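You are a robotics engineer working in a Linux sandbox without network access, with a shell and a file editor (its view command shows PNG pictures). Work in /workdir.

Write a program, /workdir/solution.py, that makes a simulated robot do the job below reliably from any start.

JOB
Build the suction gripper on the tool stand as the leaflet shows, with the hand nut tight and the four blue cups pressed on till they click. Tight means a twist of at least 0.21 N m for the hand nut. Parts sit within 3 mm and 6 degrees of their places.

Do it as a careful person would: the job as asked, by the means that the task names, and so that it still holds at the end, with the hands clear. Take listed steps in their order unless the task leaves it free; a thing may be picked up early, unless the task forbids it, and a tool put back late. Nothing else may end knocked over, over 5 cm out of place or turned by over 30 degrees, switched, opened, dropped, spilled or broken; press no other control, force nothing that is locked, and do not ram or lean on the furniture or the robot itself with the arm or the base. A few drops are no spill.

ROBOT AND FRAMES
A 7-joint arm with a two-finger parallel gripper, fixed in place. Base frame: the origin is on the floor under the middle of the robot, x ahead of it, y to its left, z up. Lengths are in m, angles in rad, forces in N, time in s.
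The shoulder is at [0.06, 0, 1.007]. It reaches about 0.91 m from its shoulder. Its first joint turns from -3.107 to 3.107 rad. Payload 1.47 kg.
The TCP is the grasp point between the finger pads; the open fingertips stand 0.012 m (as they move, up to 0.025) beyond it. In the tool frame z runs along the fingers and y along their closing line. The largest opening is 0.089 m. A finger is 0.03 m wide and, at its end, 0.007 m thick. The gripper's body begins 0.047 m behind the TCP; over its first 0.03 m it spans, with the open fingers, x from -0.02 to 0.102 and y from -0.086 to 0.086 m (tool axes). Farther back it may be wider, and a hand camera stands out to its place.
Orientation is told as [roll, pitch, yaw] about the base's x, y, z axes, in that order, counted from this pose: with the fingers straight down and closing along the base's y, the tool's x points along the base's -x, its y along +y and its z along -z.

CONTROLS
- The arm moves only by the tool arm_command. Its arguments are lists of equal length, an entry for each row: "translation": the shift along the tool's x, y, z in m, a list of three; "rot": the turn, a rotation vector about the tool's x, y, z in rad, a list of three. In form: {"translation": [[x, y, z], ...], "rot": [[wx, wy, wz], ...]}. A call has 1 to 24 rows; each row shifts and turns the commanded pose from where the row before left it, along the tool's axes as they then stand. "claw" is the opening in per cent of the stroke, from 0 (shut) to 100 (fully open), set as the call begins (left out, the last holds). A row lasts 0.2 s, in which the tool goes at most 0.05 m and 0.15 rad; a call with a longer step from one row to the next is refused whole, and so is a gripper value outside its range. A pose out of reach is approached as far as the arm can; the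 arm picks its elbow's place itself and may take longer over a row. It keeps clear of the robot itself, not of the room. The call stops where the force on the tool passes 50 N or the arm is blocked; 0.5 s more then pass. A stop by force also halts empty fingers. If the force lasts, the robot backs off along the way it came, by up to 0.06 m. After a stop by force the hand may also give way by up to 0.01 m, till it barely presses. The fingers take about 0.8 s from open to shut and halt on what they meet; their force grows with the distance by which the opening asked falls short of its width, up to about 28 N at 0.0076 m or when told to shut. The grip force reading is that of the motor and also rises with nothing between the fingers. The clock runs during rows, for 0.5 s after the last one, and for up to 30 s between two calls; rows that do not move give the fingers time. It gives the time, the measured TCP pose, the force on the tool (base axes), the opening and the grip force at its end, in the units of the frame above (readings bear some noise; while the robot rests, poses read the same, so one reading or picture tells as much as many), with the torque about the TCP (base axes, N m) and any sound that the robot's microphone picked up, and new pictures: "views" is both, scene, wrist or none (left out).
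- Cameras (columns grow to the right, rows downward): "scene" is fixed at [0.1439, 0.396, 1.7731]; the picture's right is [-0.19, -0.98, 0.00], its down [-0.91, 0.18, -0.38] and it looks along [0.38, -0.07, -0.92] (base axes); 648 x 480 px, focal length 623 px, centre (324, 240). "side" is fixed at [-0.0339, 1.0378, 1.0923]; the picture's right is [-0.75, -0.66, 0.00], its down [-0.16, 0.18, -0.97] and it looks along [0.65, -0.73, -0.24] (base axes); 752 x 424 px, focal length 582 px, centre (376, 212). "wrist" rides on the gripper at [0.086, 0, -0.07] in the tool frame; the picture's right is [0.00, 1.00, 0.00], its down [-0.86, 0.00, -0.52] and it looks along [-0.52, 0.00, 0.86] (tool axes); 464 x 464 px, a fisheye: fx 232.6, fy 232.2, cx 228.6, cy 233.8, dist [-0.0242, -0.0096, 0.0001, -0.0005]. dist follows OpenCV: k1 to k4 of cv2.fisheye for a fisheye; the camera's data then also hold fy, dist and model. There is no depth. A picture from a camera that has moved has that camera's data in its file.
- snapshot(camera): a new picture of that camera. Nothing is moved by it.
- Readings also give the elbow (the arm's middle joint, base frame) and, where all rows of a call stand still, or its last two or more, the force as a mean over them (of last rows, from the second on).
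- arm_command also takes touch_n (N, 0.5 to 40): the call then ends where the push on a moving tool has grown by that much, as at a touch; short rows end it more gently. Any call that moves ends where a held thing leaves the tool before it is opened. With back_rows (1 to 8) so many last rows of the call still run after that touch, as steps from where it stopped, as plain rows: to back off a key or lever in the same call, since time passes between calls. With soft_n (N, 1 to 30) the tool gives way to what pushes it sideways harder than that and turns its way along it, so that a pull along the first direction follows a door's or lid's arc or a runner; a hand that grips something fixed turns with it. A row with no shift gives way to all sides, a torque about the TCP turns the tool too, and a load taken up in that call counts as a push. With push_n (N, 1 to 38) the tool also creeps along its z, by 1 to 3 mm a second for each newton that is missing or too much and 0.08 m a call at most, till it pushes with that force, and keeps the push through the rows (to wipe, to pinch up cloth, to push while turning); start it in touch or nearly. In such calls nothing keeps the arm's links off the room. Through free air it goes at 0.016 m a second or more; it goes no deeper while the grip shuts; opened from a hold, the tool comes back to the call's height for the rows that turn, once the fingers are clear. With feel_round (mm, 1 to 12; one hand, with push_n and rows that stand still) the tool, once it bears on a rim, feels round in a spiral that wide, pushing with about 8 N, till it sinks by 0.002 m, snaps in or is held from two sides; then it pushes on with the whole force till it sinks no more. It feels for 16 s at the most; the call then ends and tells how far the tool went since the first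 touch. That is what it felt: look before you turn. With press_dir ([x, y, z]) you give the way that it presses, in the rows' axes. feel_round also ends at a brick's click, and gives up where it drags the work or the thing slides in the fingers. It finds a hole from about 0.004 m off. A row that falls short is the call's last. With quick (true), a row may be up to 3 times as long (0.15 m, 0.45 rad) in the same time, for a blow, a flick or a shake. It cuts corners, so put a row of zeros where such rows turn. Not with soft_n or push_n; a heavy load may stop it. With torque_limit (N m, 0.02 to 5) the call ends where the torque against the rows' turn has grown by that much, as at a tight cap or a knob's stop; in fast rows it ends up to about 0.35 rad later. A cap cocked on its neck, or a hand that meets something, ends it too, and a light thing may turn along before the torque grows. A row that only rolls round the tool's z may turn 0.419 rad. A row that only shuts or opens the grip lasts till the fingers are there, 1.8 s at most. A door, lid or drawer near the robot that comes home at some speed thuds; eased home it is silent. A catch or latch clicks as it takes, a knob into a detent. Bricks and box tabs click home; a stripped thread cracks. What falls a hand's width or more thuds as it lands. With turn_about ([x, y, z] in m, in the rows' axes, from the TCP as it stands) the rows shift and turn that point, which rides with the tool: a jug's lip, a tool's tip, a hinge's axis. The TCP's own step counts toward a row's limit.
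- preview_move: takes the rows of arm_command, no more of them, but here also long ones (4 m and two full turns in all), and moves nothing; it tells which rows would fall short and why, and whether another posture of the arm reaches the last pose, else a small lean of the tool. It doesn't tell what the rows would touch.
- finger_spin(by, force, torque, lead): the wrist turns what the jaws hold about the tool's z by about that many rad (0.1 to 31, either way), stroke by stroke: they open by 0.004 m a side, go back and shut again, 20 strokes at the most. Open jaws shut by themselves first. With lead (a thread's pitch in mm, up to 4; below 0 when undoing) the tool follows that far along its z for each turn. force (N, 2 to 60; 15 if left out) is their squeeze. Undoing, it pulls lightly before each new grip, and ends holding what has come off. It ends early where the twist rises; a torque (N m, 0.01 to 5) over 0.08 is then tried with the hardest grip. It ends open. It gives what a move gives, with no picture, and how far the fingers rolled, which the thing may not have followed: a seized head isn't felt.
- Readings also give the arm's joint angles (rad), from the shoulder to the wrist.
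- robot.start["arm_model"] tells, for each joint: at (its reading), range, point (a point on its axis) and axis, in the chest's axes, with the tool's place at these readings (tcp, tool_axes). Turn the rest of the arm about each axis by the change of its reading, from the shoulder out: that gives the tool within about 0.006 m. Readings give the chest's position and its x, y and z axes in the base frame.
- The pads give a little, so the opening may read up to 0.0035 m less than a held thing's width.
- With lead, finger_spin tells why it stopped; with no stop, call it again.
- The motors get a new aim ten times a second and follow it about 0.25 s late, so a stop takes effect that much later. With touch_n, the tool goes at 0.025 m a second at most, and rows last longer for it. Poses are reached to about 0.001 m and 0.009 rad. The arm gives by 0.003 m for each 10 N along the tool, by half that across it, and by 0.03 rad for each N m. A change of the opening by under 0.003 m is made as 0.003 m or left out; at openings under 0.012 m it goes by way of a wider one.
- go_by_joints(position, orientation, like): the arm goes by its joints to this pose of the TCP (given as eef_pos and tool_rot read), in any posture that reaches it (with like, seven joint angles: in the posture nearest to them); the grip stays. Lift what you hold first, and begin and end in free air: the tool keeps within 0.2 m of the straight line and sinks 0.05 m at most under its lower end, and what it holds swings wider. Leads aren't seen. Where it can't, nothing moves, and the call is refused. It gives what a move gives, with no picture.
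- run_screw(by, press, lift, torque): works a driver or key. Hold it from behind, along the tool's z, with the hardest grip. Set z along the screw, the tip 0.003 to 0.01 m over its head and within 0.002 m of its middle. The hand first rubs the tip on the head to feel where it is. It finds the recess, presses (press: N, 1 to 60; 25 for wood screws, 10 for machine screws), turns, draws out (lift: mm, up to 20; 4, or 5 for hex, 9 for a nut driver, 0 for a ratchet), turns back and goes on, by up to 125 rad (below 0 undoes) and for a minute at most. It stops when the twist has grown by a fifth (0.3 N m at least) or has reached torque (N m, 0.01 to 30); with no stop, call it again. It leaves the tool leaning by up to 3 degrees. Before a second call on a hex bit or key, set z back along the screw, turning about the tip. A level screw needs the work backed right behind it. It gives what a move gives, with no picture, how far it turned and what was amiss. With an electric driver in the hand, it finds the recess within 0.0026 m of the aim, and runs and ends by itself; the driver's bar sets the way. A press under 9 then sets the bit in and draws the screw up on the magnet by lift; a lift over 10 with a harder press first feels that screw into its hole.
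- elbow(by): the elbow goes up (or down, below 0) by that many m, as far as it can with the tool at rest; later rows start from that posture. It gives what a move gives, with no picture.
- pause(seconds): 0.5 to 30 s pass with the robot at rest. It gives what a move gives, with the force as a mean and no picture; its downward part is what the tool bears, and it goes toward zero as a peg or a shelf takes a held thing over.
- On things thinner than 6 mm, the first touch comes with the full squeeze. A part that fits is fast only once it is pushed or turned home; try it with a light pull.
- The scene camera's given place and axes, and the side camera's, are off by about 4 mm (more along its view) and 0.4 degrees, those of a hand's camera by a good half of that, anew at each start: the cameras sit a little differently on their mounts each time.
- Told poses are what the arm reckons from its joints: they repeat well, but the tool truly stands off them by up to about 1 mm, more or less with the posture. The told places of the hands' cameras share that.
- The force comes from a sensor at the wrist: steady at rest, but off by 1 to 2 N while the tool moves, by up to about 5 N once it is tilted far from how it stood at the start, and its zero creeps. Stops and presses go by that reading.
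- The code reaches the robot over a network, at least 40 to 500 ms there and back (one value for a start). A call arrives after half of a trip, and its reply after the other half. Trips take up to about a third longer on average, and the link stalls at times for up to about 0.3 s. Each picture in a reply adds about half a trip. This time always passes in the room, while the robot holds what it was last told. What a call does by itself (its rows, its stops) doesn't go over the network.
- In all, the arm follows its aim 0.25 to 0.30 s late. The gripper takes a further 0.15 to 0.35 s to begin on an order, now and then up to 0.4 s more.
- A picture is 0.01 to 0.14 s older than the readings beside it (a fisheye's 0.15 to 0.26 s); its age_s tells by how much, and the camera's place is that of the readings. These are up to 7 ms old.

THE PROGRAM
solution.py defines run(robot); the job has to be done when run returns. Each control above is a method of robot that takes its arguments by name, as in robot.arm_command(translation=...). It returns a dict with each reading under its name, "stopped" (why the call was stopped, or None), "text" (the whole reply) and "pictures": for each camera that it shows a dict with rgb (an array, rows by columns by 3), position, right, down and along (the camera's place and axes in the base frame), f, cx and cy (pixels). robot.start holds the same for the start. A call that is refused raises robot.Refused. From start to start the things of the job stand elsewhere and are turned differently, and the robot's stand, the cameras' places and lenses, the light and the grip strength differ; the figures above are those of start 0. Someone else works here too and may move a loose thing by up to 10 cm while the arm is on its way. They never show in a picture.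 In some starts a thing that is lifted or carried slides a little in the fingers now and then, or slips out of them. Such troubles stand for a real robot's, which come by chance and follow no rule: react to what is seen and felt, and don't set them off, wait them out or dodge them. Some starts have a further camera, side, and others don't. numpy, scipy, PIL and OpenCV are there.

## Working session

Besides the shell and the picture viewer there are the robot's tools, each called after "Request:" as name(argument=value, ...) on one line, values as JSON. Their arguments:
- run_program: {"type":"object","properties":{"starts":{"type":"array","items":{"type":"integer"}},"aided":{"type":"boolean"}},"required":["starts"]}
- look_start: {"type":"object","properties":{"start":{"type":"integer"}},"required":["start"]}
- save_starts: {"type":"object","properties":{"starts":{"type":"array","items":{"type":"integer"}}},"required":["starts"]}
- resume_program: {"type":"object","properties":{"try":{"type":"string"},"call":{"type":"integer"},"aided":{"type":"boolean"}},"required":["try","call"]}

Start 0 reads:
time: 0.0
eef_pos: [0.1489, 0.3684, 1.0315]
tool_rot: [0.0, 0.002, 0.004]
contact_force: [0.0, 0.0, 0.0]
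torque: [0.0, 0.0, 0.0]
width: 0.0887
grip_force: 0.0
joint angles: [1.339, -0.335, -0.005, 2.194, 0.0, 1.285, -1.812]
elbow: [0.049, -0.0461, 1.3009]
chest position: [0.0001, 0.0001, 1.007]
chest axes: [[1.0, -0.0002, 0.0], [0.0002, 1.0, 0.0], [0.0, 0.0, 1.0]]
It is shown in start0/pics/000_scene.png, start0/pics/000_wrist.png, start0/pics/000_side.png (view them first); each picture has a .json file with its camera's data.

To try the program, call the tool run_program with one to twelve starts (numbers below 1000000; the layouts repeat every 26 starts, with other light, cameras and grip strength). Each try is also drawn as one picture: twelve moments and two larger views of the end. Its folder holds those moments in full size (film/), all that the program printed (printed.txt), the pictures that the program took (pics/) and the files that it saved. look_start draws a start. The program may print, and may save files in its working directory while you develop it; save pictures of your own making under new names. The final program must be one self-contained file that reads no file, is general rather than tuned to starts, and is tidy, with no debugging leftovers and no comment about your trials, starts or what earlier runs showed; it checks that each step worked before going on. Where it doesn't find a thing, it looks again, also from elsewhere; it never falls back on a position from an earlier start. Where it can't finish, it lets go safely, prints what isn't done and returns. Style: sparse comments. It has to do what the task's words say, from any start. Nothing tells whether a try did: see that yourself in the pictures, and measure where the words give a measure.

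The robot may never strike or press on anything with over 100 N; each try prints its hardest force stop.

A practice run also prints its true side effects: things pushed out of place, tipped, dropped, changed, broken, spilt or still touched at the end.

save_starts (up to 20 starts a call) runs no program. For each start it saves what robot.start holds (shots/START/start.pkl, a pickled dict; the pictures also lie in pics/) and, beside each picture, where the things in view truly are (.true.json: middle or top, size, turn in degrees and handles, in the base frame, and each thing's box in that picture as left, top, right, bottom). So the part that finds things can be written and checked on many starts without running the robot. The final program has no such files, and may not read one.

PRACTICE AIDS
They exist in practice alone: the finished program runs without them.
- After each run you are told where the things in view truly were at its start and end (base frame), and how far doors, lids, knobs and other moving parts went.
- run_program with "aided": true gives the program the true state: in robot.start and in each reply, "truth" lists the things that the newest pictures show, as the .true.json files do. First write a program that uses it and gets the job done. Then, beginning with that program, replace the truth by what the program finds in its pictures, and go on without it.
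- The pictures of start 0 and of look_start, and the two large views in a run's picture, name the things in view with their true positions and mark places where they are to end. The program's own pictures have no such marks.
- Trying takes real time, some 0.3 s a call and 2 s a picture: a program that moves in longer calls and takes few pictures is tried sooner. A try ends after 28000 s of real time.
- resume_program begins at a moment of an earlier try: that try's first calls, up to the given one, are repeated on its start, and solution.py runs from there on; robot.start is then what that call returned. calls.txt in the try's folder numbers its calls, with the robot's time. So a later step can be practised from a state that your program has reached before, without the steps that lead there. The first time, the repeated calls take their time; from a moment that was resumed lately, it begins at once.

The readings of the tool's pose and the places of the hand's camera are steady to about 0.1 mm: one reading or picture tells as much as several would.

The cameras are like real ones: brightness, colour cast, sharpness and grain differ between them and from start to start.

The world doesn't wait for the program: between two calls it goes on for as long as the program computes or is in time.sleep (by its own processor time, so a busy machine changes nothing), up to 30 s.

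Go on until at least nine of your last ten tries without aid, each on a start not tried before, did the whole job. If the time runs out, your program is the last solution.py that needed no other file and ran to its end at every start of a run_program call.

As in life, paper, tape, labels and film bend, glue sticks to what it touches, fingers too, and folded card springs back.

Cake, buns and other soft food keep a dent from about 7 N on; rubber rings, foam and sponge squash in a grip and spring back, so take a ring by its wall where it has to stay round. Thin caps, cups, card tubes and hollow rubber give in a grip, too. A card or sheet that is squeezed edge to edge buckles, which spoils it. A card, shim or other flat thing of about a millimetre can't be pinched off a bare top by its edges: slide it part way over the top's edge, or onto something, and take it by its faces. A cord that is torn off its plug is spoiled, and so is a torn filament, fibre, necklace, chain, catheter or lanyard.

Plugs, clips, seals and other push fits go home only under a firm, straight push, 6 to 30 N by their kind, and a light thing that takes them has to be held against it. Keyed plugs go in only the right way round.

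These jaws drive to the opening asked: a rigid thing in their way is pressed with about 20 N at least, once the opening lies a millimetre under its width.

```bash
cd /workdir; ls -laR . | head -50; cat start0/pics/*.json; nproc; free -g; python3 -c "import cv2, scipy, numpy; print(cv2.__version__, scipy.__version__, numpy.__version__)"
```

```text
.:
total 16
drwxr-xr-x  4 agent agent 4096 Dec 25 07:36 .
drwxr-xr-x 22 root  root  4096 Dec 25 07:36 ..
drwxr-xr-x  2 agent agent 4096 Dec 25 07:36 pics
drwxr-xr-x  3 agent agent 4096 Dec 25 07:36 start0

./pics:
total 8
drwxr-xr-x 2 agent agent 4096 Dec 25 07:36 .
drwxr-xr-x 4 agent agent 4096 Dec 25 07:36 ..

./start0:
total 12
drwxr-xr-x 3 agent agent 4096 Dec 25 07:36 .
drwxr-xr-x 4 agent agent 4096 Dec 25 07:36 ..
drwxr-xr-x 2 agent agent 4096 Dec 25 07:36 pics

./start0/pics:
total 1264
drwxr-xr-x 2 agent agent   4096 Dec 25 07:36 .
drwxr-xr-x 3 agent agent   4096 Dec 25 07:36 ..
-rw-r--r-- 1 agent agent    196 Jan  1  1970 000_scene.json
-rw-r--r-- 1 agent agent 475550 Jan  1  1970 000_scene.png
-rw-r--r-- 1 agent agent    200 Jan  1  1970 000_side.json
-rw-r--r-- 1 agent agent 482724 Jan  1  1970 000_side.png
-rw-r--r-- 1 agent agent    273 Jan  1  1970 000_wrist.json
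-rw-r--r-- 1 agent agent 308920 Jan  1  1970 000_wrist.png
{"position": [0.1439, 0.396, 1.7731], "right": [-0.193, -0.9812, 0.0], "down": [-0.9059, 0.1782, -0.3842], "along": [0.377, -0.0742, -0.9232], "f": 623.0, "cx": 324.0, "cy": 240.0, "age_s": 0.112}{"position": [-0.0339, 1.0378, 1.0923], "right": [-0.7472, -0.6646, 0.0], "down": [-0.1591, 0.1789, -0.9709], "along": [0.6453, -0.7255, -0.2394], "f": 582.5, "cx": 376.0, "cy": 212.0, "age_s": 0.142}{"position": [0.0631, 0.3676, 1.1021], "right": [-0.0026, 1.0, 0.0012], "down": [0.8574, 0.0017, 0.5148], "along": [0.5148, 0.0024, -0.8574], "f": 232.6, "cx": 228.6, "cy": 233.8, "fy": 232.2, "dist": [-0.0242, -0.0096, 0.0001, -0.0005], "model": "fisheye", "age_s": 0.212}2
               total        used        free      shared  buff/cache   available
Mem:               3           0           3           0           0           3
Swap:              0           0           0
4.12.0 1.16.1 2.3.5
```

View /workdir/start0/pics/000_scene.png

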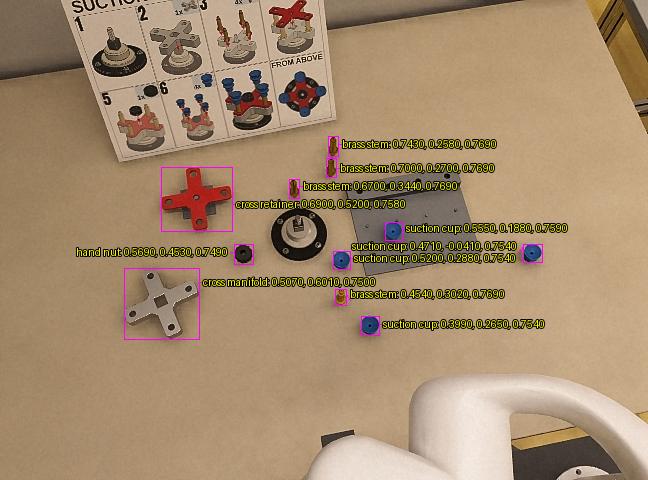

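View /workdir/start0/pics/000_wrist.png

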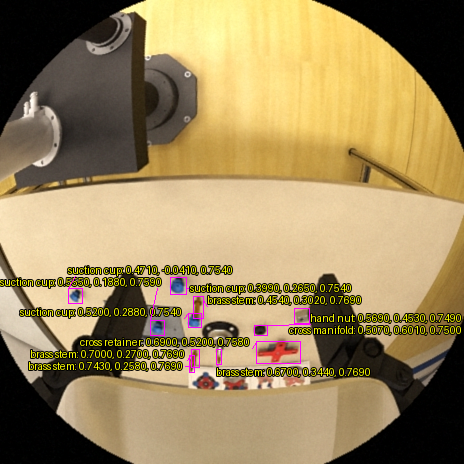

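View /workdir/start0/pics/000_side.png

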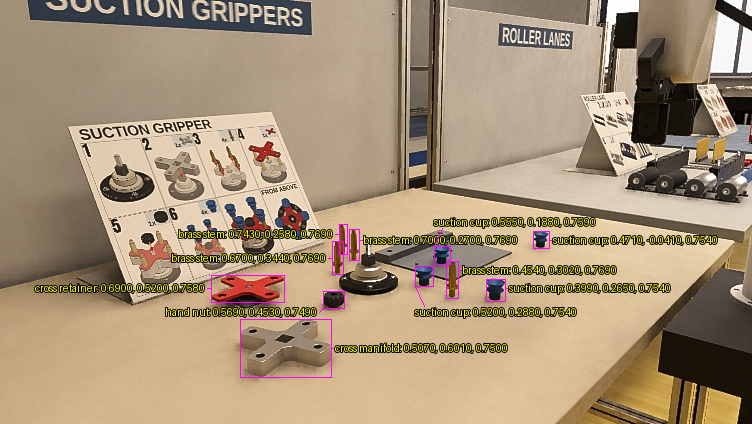

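Request:
save_starts(starts=[0,1,2,3,4,5,6,7,8,9,10,11,12])

```text
shots/0: start.pkl, pics/000_scene.true.json, pics/000_wrist.true.json, pics/000_side.true.json
shots/1: start.pkl, pics/000_scene.true.json, pics/000_wrist.true.json, pics/000_side.true.json
shots/2: start.pkl, pics/000_scene.true.json, pics/000_wrist.true.json, pics/000_side.true.json
shots/3: start.pkl, pics/000_scene.true.json, pics/000_wrist.true.json, pics/000_side.true.json
shots/4: start.pkl, pics/000_scene.true.json, pics/000_wrist.true.json, pics/000_side.true.json
shots/5: start.pkl, pics/000_scene.true.json, pics/000_wrist.true.json, pics/000_side.true.json
shots/6: start.pkl, pics/000_scene.true.json, pics/000_wrist.true.json, pics/000_side.true.json
shots/7: start.pkl, pics/000_scene.true.json, pics/000_wrist.true.json, pics/000_side.true.json
shots/8: start.pkl, pics/000_scene.true.json, pics/000_wrist.true.json, pics/000_side.true.json
shots/9: start.pkl, pics/000_scene.true.json, pics/000_wrist.true.json, pics/000_side.true.json
shots/10: start.pkl, pics/000_scene.true.json, pics/000_wrist.true.json, pics/000_side.true.json
shots/11: start.pkl, pics/000_scene.true.json, pics/000_wrist.true.json, pics/000_side.true.json
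shots/12: start.pkl, pics/000_scene.true.json, pics/000_wrist.true.json, pics/000_side.true.json
```

```bash
cd /workdir; ls -R shots/0; cat shots/0/pics/000_scene.true.json; python3 -c "
import pickle
d=pickle.load(open('shots/0/start.pkl','rb'))
for k,v in d.items():
    if k!='pictures': print(k,v)
for k,v in d['pictures'].items(): print(k,{a:(b if a!='rgb' else b.shape) for a,b in v.items()})
"
```

```text
shots/0:
pics
start.pkl

shots/0/pics:
000_scene.json
000_scene.png
000_scene.true.json
000_side.json
000_side.png
000_side.true.json
000_wrist.json
000_wrist.png
000_wrist.true.json
{"time_s": 0.0, "things": [{"name": "cross manifold", "centre": [0.507, 0.601, 0.75], "size": [0.126, 0.126, 0.02], "yaw": 15.0, "tilt": 0, "foot_top_z": [0.74, 0.76], "box": [124, 268, 199, 339]}, {"name": "cross retainer", "centre": [0.69, 0.52, 0.758], "size": [0.126, 0.126, 0.005], "yaw": -90.0, "tilt": 0, "foot_top_z": [0.756, 0.761], "box": [161, 167, 232, 231]}, {"name": "brass stem", "centre": [0.67, 0.344, 0.769], "size": [0.019, 0.019, 0.059], "yaw": 136.0, "tilt": 0, "foot_top_z": [0.74, 0.799], "box": [289, 179, 299, 198]}, {"name": "brass stem", "centre": [0.743, 0.258, 0.769], "size": [0.019, 0.019, 0.059], "yaw": -3.0, "tilt": 0, "foot_top_z": [0.74, 0.799], "box": [328, 136, 338, 156]}, {"name": "brass stem", "centre": [0.454, 0.302, 0.769], "size": [0.019, 0.019, 0.059], "yaw": -47.0, "tilt": 0, "foot_top_z": [0.74, 0.799], "box": [335, 289, 346, 305]}, {"name": "brass stem", "centre": [0.7, 0.27, 0.769], "size": [0.019, 0.019, 0.059], "yaw": 123.0, "tilt": 0, "foot_top_z": [0.74, 0.799], "box": [326, 158, 336, 177]}, {"name": "suction cup", "centre": [0.52, 0.288, 0.754], "size": [0.03, 0.03, 0.028], "yaw": 115.0, "tilt": 0, "foot_top_z": [0.74, 0.768], "box": [333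, 251, 350, 269]}, {"name": "suction cup", "centre": [0.399, 0.265, 0.754], "size": [0.03, 0.03, 0.028], "yaw": -6.0, "tilt": 0, "foot_top_z": [0.74, 0.768], "box": [361, 316, 379, 335]}, {"name": "suction cup", "centre": [0.555, 0.188, 0.759], "size": [0.03, 0.03, 0.028], "yaw": -150.0, "tilt": 0, "foot_top_z": [0.745, 0.773], "box": [385, 222, 402, 240]}, {"name": "suction cup", "centre": [0.471, -0.041, 0.754], "size": [0.03, 0.03, 0.028], "yaw": -88.0, "tilt": 0, "foot_top_z": [0.74, 0.768], "box": [523, 244, 542, 262]}, {"name": "hand nut", "centre": [0.569, 0.453, 0.749], "size": [0.032, 0.032, 0.019], "yaw": -63.0, "tilt": 0, "foot_top_z": [0.74, 0.759], "box": [234, 244, 253, 264]}]}stopped None
text time: 0.0
eef_pos: [0.1489, 0.3684, 1.0315]
tool_rot: [0.0, 0.002, 0.004]
contact_force: [0.0, 0.0, 0.0]
torque: [0.0, 0.0, 0.0]
width: 0.0887
grip_force: 0.0
joint angles: [1.339, -0.335, -0.005, 2.194, 0.0, 1.285, -1.812]
elbow: [0.049, -0.0461, 1.3009]
chest position: [0.0001, 0.0001, 1.007]
chest axes: [[1.0, -0.0002, 0.0], [0.0002, 1.0, 0.0], [0.0, 0.0, 1.0]]
time 0.0
eef_pos [0.1489, 0.3684, 1.0315]
tool_rot [0.0, 0.002, 0.004]
contact_force [0.0, 0.0, 0.0]
torque [0.0, 0.0, 0.0]
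width 0.0887
grip_force 0.0
joint angles [1.339, -0.335, -0.005, 2.194, 0.0, 1.285, -1.812]
elbow [0.049, -0.0461, 1.3009]
chest position [0.0001, 0.0001, 1.007]
chest axes [[1.0, -0.0002, 0.0], [0.0002, 1.0, 0.0], [0.0, 0.0, 1.0]]
arm_model {'at': [1.33937, -0.33598, -0.00576, 2.1937, 0.00052, 1.28526, -1.81095], 'range': [[-3.05433, 3.05433], [-2.02458, 2.05949], [-3.05433, 3.05433], [-0.05236, 3.15905], [-3.05433, 3.05433], [-1.65806, 3.10669], [-3.05433, 3.05433]], 'point': [[0.06, 0.0, 0.0], [0.06, 0.0, 0.0], [0.0378, -0.094, 0.2766], [0.0495, -0.0458, 0.2939], [0.1317, 0.2948, 0.2713], [0.1317, 0.2948, 0.2713], [0.1493, 0.3686, 0.1742]], 'axis': [[0.0, 0.0, 1.0], [-0.9733, 0.2294, 0.0], [-0.0756, -0.3209, 0.9441], [-0.9721, 0.2346, 0.0019], [0.2245, 0.9325, -0.2831], [-0.9721, 0.2347, 0.0024], [-0.0026, -0.0008, -1.0]], 'slides': [False, False, False, False, False, False, False], 'tcp': [0.1489, 0.3685, 0.0244], 'tool_axes': [[-1.0, -0.0031, 0.0026], [-0.0031, 1.0, -0.0008], [-0.0026, -0.0008, -1.0]]}
scene {'position': array([0.1439, 0.396 , 1.7731]), 'right': array([-0.193 , -0.9812,  0.    ]), 'down': array([-0.9059,  0.1782, -0.3842]), 'along': array([ 0.377 , -0.0742, -0.9232]), 'f': 623.0, 'cx': 324.0, 'cy': 240.0, 'age_s': 0.112, 'rgb': (480, 648, 3)}
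wrist {'position': array([0.0631, 0.3676, 1.1021]), 'right': array([-0.0026,  1.    ,  0.0012]), 'down': array([0.8574, 0.0017, 0.5148]), 'along': array([ 0.5148,  0.0024, -0.8574]), 'f': 232.6, 'cx': 228.6, 'cy': 233.8, 'fy': 232.2, 'dist': array([-0.0242, -0.0096,  0.0001, -0.0005]), 'model': 'fisheye', 'age_s': 0.212, 'rgb': (464, 464, 3)}
side {'position': array([-0.0339,  1.0378,  1.0923]), 'right': array([-0.7472, -0.6646,  0.    ]), 'down': array([-0.1591,  0.1789, -0.9709]), 'along': array([ 0.6453, -0.7255, -0.2394]), 'f': 582.5, 'cx': 376.0, 'cy': 212.0, 'age_s': 0.142, 'rgb': (424, 752, 3)}
```

```bash
cd /workdir; mkdir -p tmp; python3 -c "
import pickle,cv2,numpy as np,json
ims=[]
for s in range(13):
    d=pickle.load(open(f'shots/{s}/start.pkl','rb'))
    print(s,d['eef_pos'],d['tool_rot'],d['joint angles'],d['chest position'],{k:(v['rgb'].shape,v['position'].round(2).tolist(),v['f']) for k,v in d['pictures'].items()})
    ims.append(cv2.resize(d['pictures']['scene']['rgb'],(648,480)))
m=np.vstack([np.hstack(ims[i*3:i*3+3]) for i in range(2)])
cv2.imwrite('tmp/m1.png',m[:,:,::-1])
m=np.vstack([np.hstack(ims[i*3:i*3+3]) for i in range(2,4)])
cv2.imwrite('tmp/m2.png',m[:,:,::-1])
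d=pickle.load(open('shots/0/start.pkl','rb'))
im=d['pictures']['side']['rgb'][100:320,60:340]
cv2.imwrite('tmp/l.png',cv2.resize(im,None,fx=5,fy=5,interpolation=cv2.INTER_CUBIC)[:,:,::-1])
"
```

```text
0 [0.1489, 0.3684, 1.0315] [0.0, 0.002, 0.004] [1.339, -0.335, -0.005, 2.194, 0.0, 1.285, -1.812] [0.0001, 0.0001, 1.007] {'scene': ((480, 648, 3), [0.14, 0.4, 1.77], 623.0), 'wrist': ((464, 464, 3), [0.06, 0.37, 1.1], 232.6), 'side': ((424, 752, 3), [-0.03, 1.04, 1.09], 582.5)}
1 [0.3629, -0.2262, 1.083] [0.002, 0.0, 0.0] [-0.63, -0.339, -0.009, 2.049, -0.002, 1.431, 2.503] [-0.0, 0.0, 1.0071] {'scene': ((480, 648, 3), [0.21, 0.07, 1.73], 659.4), 'wrist': ((464, 464, 3), [0.28, -0.23, 1.15], 232.6), 'side': ((424, 752, 3), [0.09, 0.75, 1.26], 525.9)}
2 [0.2712, 0.299, 1.0337] [0.0, 0.0, 0.0] [0.953, -0.382, 0.003, 2.227, 0.002, 1.297, -2.187] [0.0001, -0.0, 1.0069] {'scene': ((480, 648, 3), [0.39, 0.41, 1.82], 382.6), 'wrist': ((464, 464, 3), [0.19, 0.3, 1.1], 232.6), 'side': ((424, 752, 3), [0.18, 1.06, 1.09], 582.5)}
3 [0.3971, -0.357, 1.0557] [0.0, 0.0, 0.0] [-1.295, 0.044, 0.494, 1.74, -0.021, 1.361, 2.344] [0.0002, -0.0002, 1.0069] {'scene': ((480, 648, 3), [0.26, 0.11, 1.77], 529.9), 'wrist': ((464, 464, 3), [0.31, -0.36, 1.13], 232.6), 'side': ((424, 752, 3), [-0.11, 0.6, 1.15], 582.5)}
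4 [0.438, 0.0119, 1.0286] [0.0, 0.0, -0.002] [1.396, -0.812, -0.986, 2.157, -0.651, 1.525, -2.513] [0.0001, -0.0, 1.0071] {'scene': ((480, 648, 3), [0.21, 0.35, 1.75], 483.3), 'wrist': ((464, 464, 3), [0.35, 0.01, 1.1], 232.6), 'side': ((424, 752, 3), [-0.08, 0.82, 1.19], 530.1)}
5 [0.2319, 0.4614, 1.0969] [0.002, 0.0, 0.0] [1.189, 0.054, 0.026, 1.606, -0.002, 1.48, -1.927] [-0.0, 0.0001, 1.0071] {'scene': ((480, 648, 3), [0.24, 0.49, 1.83], 456.5), 'wrist': ((464, 464, 3), [0.15, 0.46, 1.17], 232.6), 'side': ((424, 752, 3), [0.4, -0.51, 1.27], 582.5)}
6 [0.3842, 0.3704, 1.0638] [0.0, 0.0, 0.002] [0.843, 0.045, 0.01, 1.712, 0.0, 1.386, -2.29] [0.0, 0.0, 1.007] {'scene': ((480, 648, 3), [0.36, 0.04, 1.76], 631.9), 'wrist': ((464, 464, 3), [0.3, 0.37, 1.13], 232.6), 'side': ((424, 752, 3), [0.39, 0.99, 1.27], 511.1)}
7 [0.4281, 0.2609, 1.0345] [0.0, 0.0, 0.0] [0.613, -0.093, 0.005, 1.95, 0.0, 1.285, -2.524] [0.0001, -0.0, 1.0069] {'scene': ((480, 648, 3), [0.33, 0.35, 1.81], 507.6), 'wrist': ((464, 464, 3), [0.34, 0.26, 1.1], 232.6), 'side': ((424, 752, 3), [0.4, 1.12, 1.29], 473.9)}
8 [0.4552, 0.0777, 1.0334] [0.0, 0.0, 0.0] [1.548, -0.661, -1.04, 2.08, -0.562, 1.456, -2.452] [0.0002, 0.0002, 1.0069] {'scene': ((480, 648, 3), [0.24, 0.59, 2.06], 659.4), 'wrist': ((464, 464, 3), [0.37, 0.08, 1.1], 232.6), 'side': ((424, 752, 3), [-0.07, 1.2, 1.33], 582.5)}
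9 [0.2237, 0.4345, 1.0474] [0.0, 0.0, 0.0] [1.21, -0.052, 0.0, 1.868, 0.0, 1.325, -1.932] [0.0, -0.0001, 1.0068] {'scene': ((480, 648, 3), [0.37, 0.42, 1.81], 528.2), 'wrist': ((464, 464, 3), [0.14, 0.43, 1.12], 232.6), 'side': ((424, 752, 3), [-0.05, 0.94, 1.09], 560.8)}
10 [0.3647, 0.1428, 1.0495] [0.0, 0.0, 0.0] [1.18, -0.6, -0.56, 2.251, -0.309, 1.422, -2.393] [-0.0, -0.0002, 1.0069] {'scene': ((480, 648, 3), [0.39, 0.33, 1.82], 494.4), 'wrist': ((464, 464, 3), [0.28, 0.14, 1.12], 232.6), 'side': ((424, 752, 3), [0.21, 1.02, 1.22], 582.5)}
11 [0.4211, -0.0719, 1.0179] [0.0, 0.0, -0.002] [1.241, -0.955, -0.99, 2.199, -0.752, 1.595, -2.642] [0.0001, 0.0001, 1.007] {'scene': ((480, 648, 3), [0.17, 0.13, 1.76], 485.8), 'wrist': ((464, 464, 3), [0.34, -0.07, 1.09], 232.6), 'side': ((424, 752, 3), [0.07, 0.97, 1.2], 582.5)}
12 [0.154, 0.3923, 1.0228] [0.0, 0.0, 0.0] [1.333, -0.251, 0.003, 2.143, 0.0, 1.251, -1.806] [-0.0, 0.0001, 1.0071] {'scene': ((480, 648, 3), [0.29, 0.07, 1.78], 659.4), 'wrist': ((464, 464, 3), [0.07, 0.39, 1.09], 232.6), 'side': ((424, 752, 3), [0.24, 1.1, 1.1], 564.5)}
```

View /workdir/tmp/m1.png

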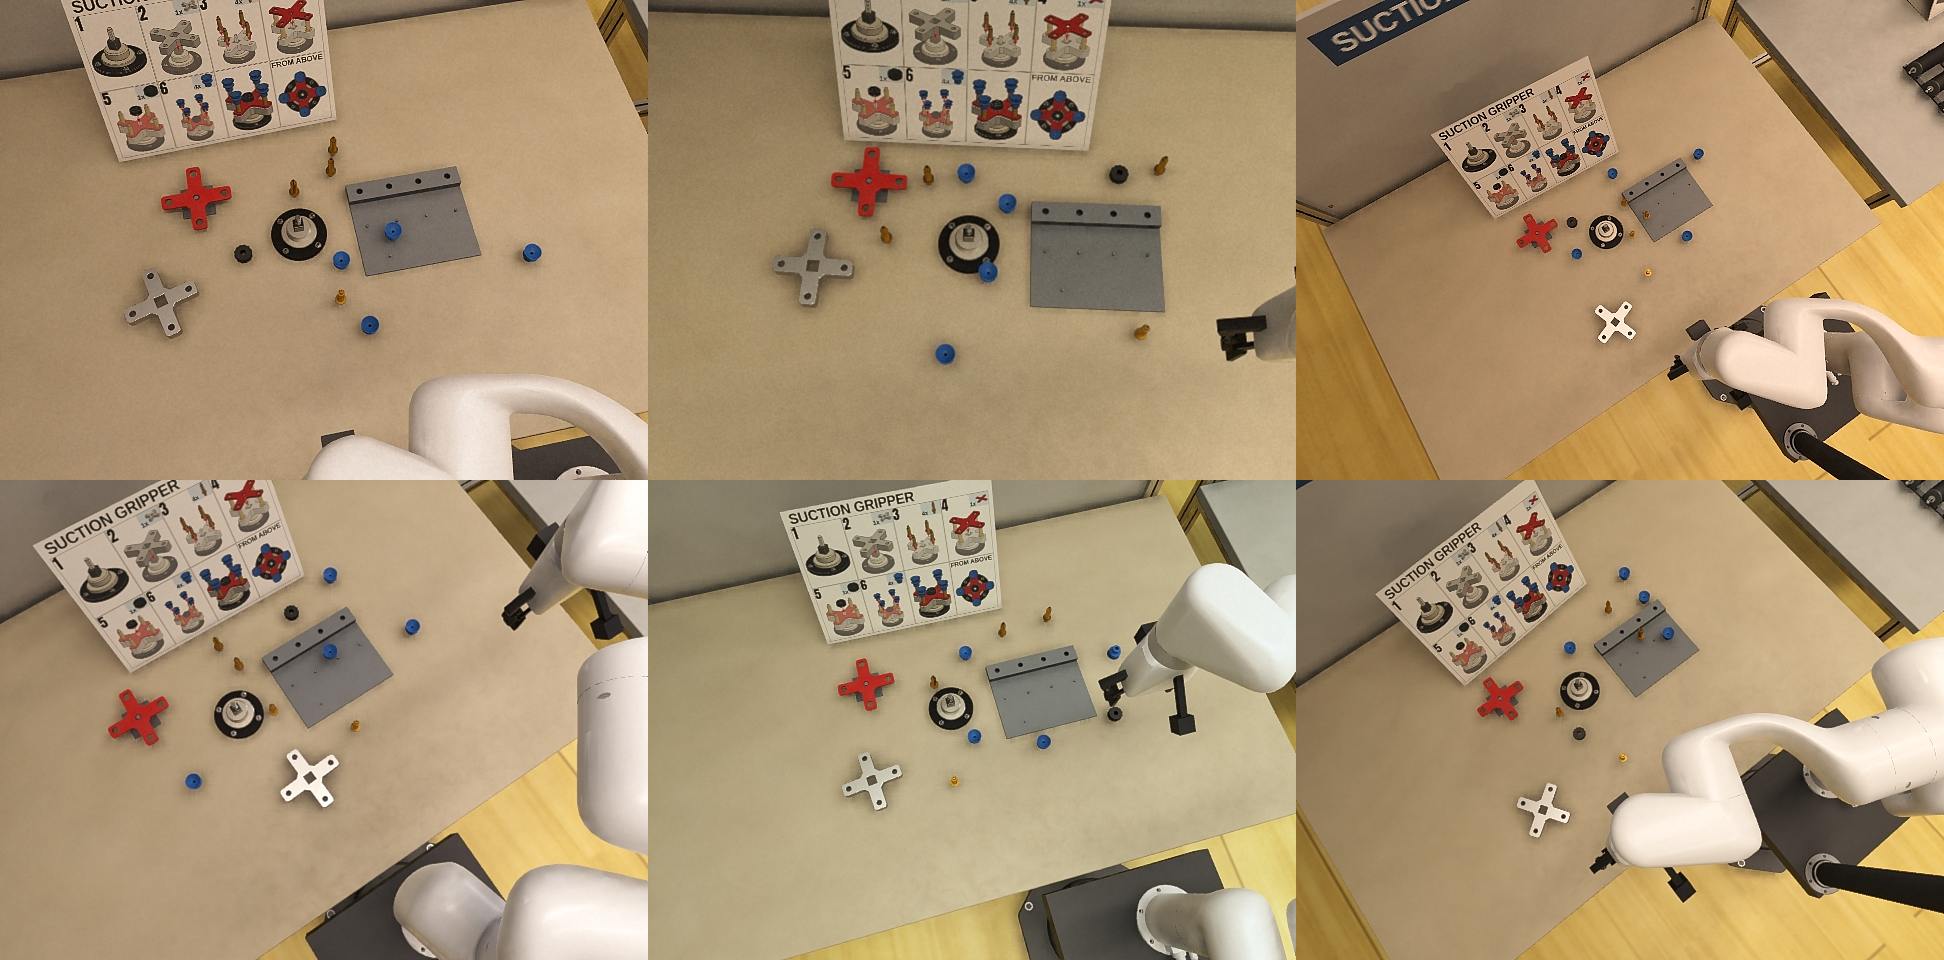

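View /workdir/tmp/m2.png

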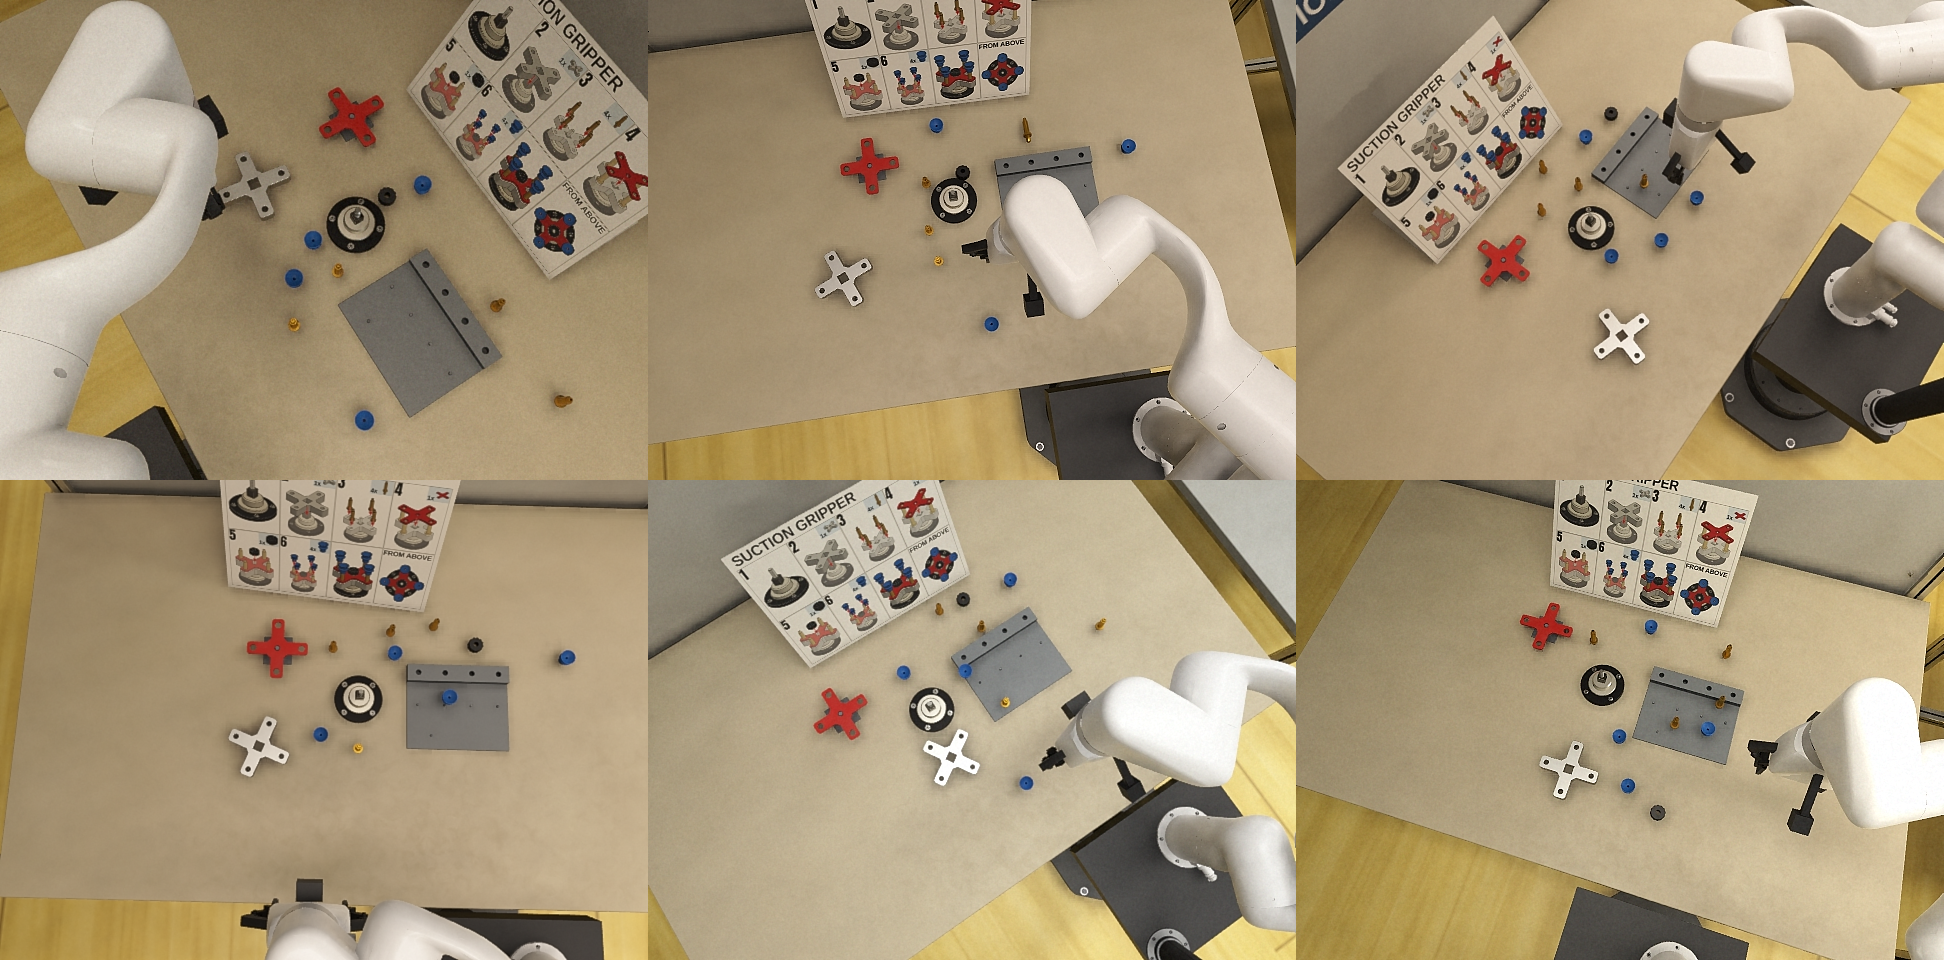

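View /workdir/tmp/l.png

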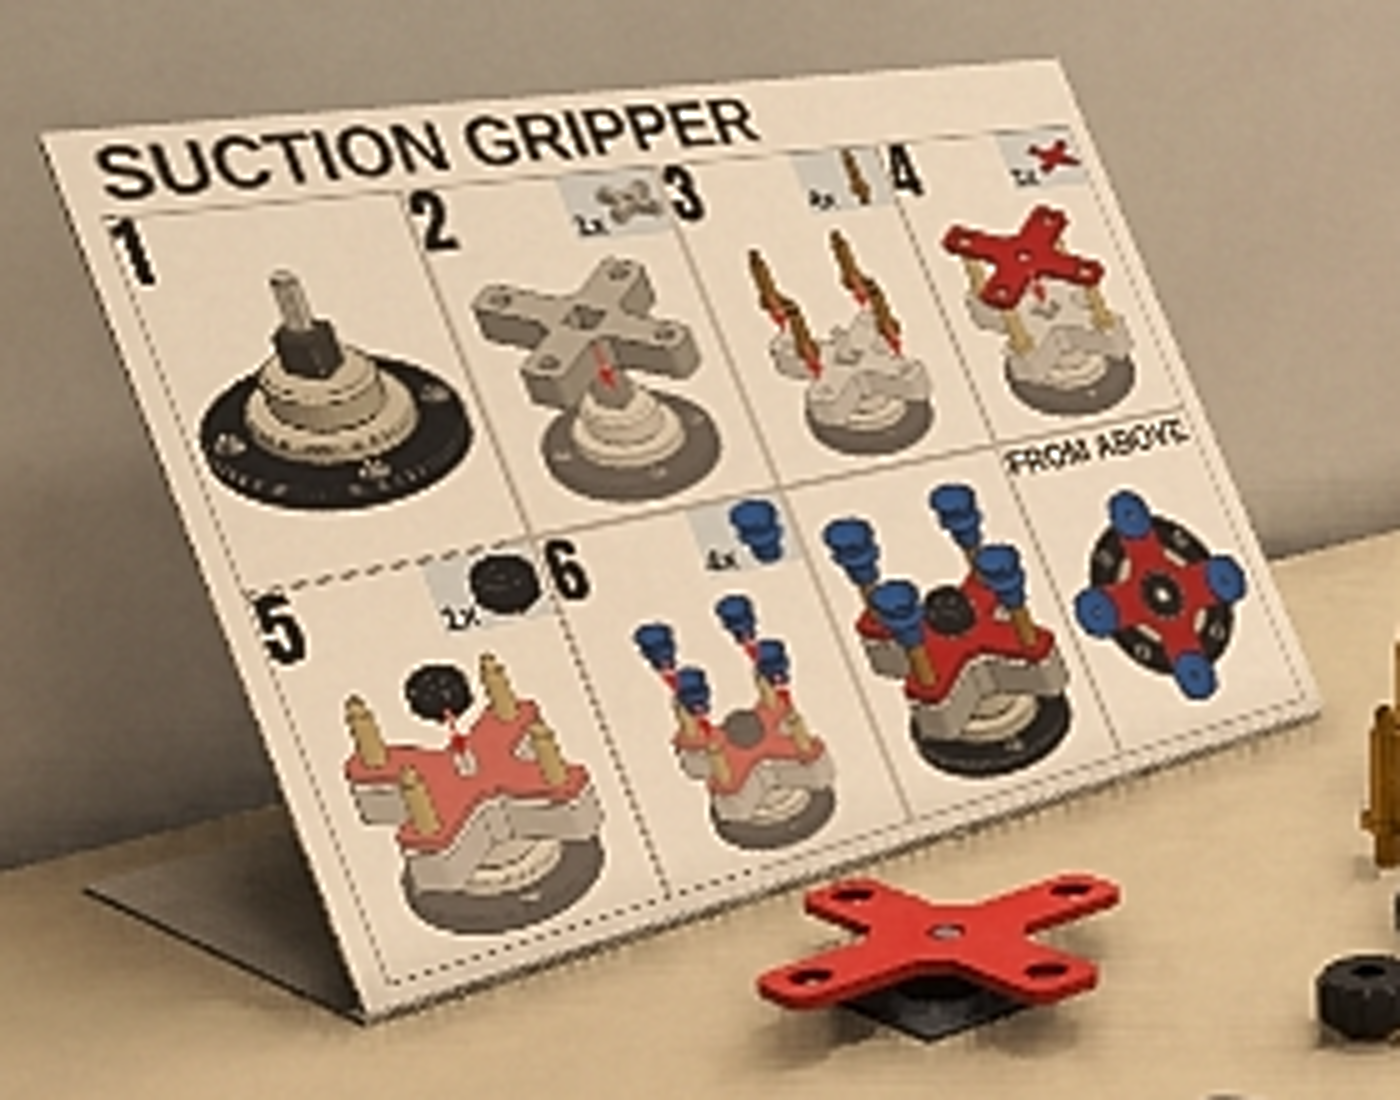

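Request:
save_starts(starts=[13,14,15,16,17,18,19,20,21,22,23,24,25,26,27,30,33])

```text
shots/13: start.pkl, pics/000_scene.true.json, pics/000_wrist.true.json, pics/000_side.true.json
shots/14: start.pkl, pics/000_scene.true.json, pics/000_wrist.true.json, pics/000_side.true.json
shots/15: start.pkl, pics/000_scene.true.json, pics/000_wrist.true.json, pics/000_side.true.json
shots/16: start.pkl, pics/000_scene.true.json, pics/000_wrist.true.json, pics/000_side.true.json
shots/17: start.pkl, pics/000_scene.true.json, pics/000_wrist.true.json, pics/000_side.true.json
shots/18: start.pkl, pics/000_scene.true.json, pics/000_wrist.true.json, pics/000_side.true.json
shots/19: start.pkl, pics/000_scene.true.json, pics/000_wrist.true.json, pics/000_side.true.json
shots/20: start.pkl, pics/000_scene.true.json, pics/000_wrist.true.json, pics/000_side.true.json
shots/21: start.pkl, pics/000_scene.true.json, pics/000_wrist.true.json, pics/000_side.true.json
shots/22: start.pkl, pics/000_scene.true.json, pics/000_wrist.true.json, pics/000_side.true.json
shots/23: start.pkl, pics/000_scene.true.json, pics/000_wrist.true.json, pics/000_side.true.json
shots/24: start.pkl, pics/000_scene.true.json, pics/000_wrist.true.json, pics/000_side.true.json
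shots/25: start.pkl, pics/000_scene.true.json, pics/000_wrist.true.json, pics/000_side.true.json
shots/26: start.pkl, pics/000_scene.true.json, pics/000_wrist.true.json, pics/000_side.true.json
shots/27: start.pkl, pics/000_scene.true.json, pics/000_wrist.true.json, pics/000_side.true.json
shots/30: start.pkl, pics/000_scene.true.json, pics/000_wrist.true.json, pics/000_side.true.json
shots/33: start.pkl, pics/000_scene.true.json, pics/000_wrist.true.json, pics/000_side.true.json
```

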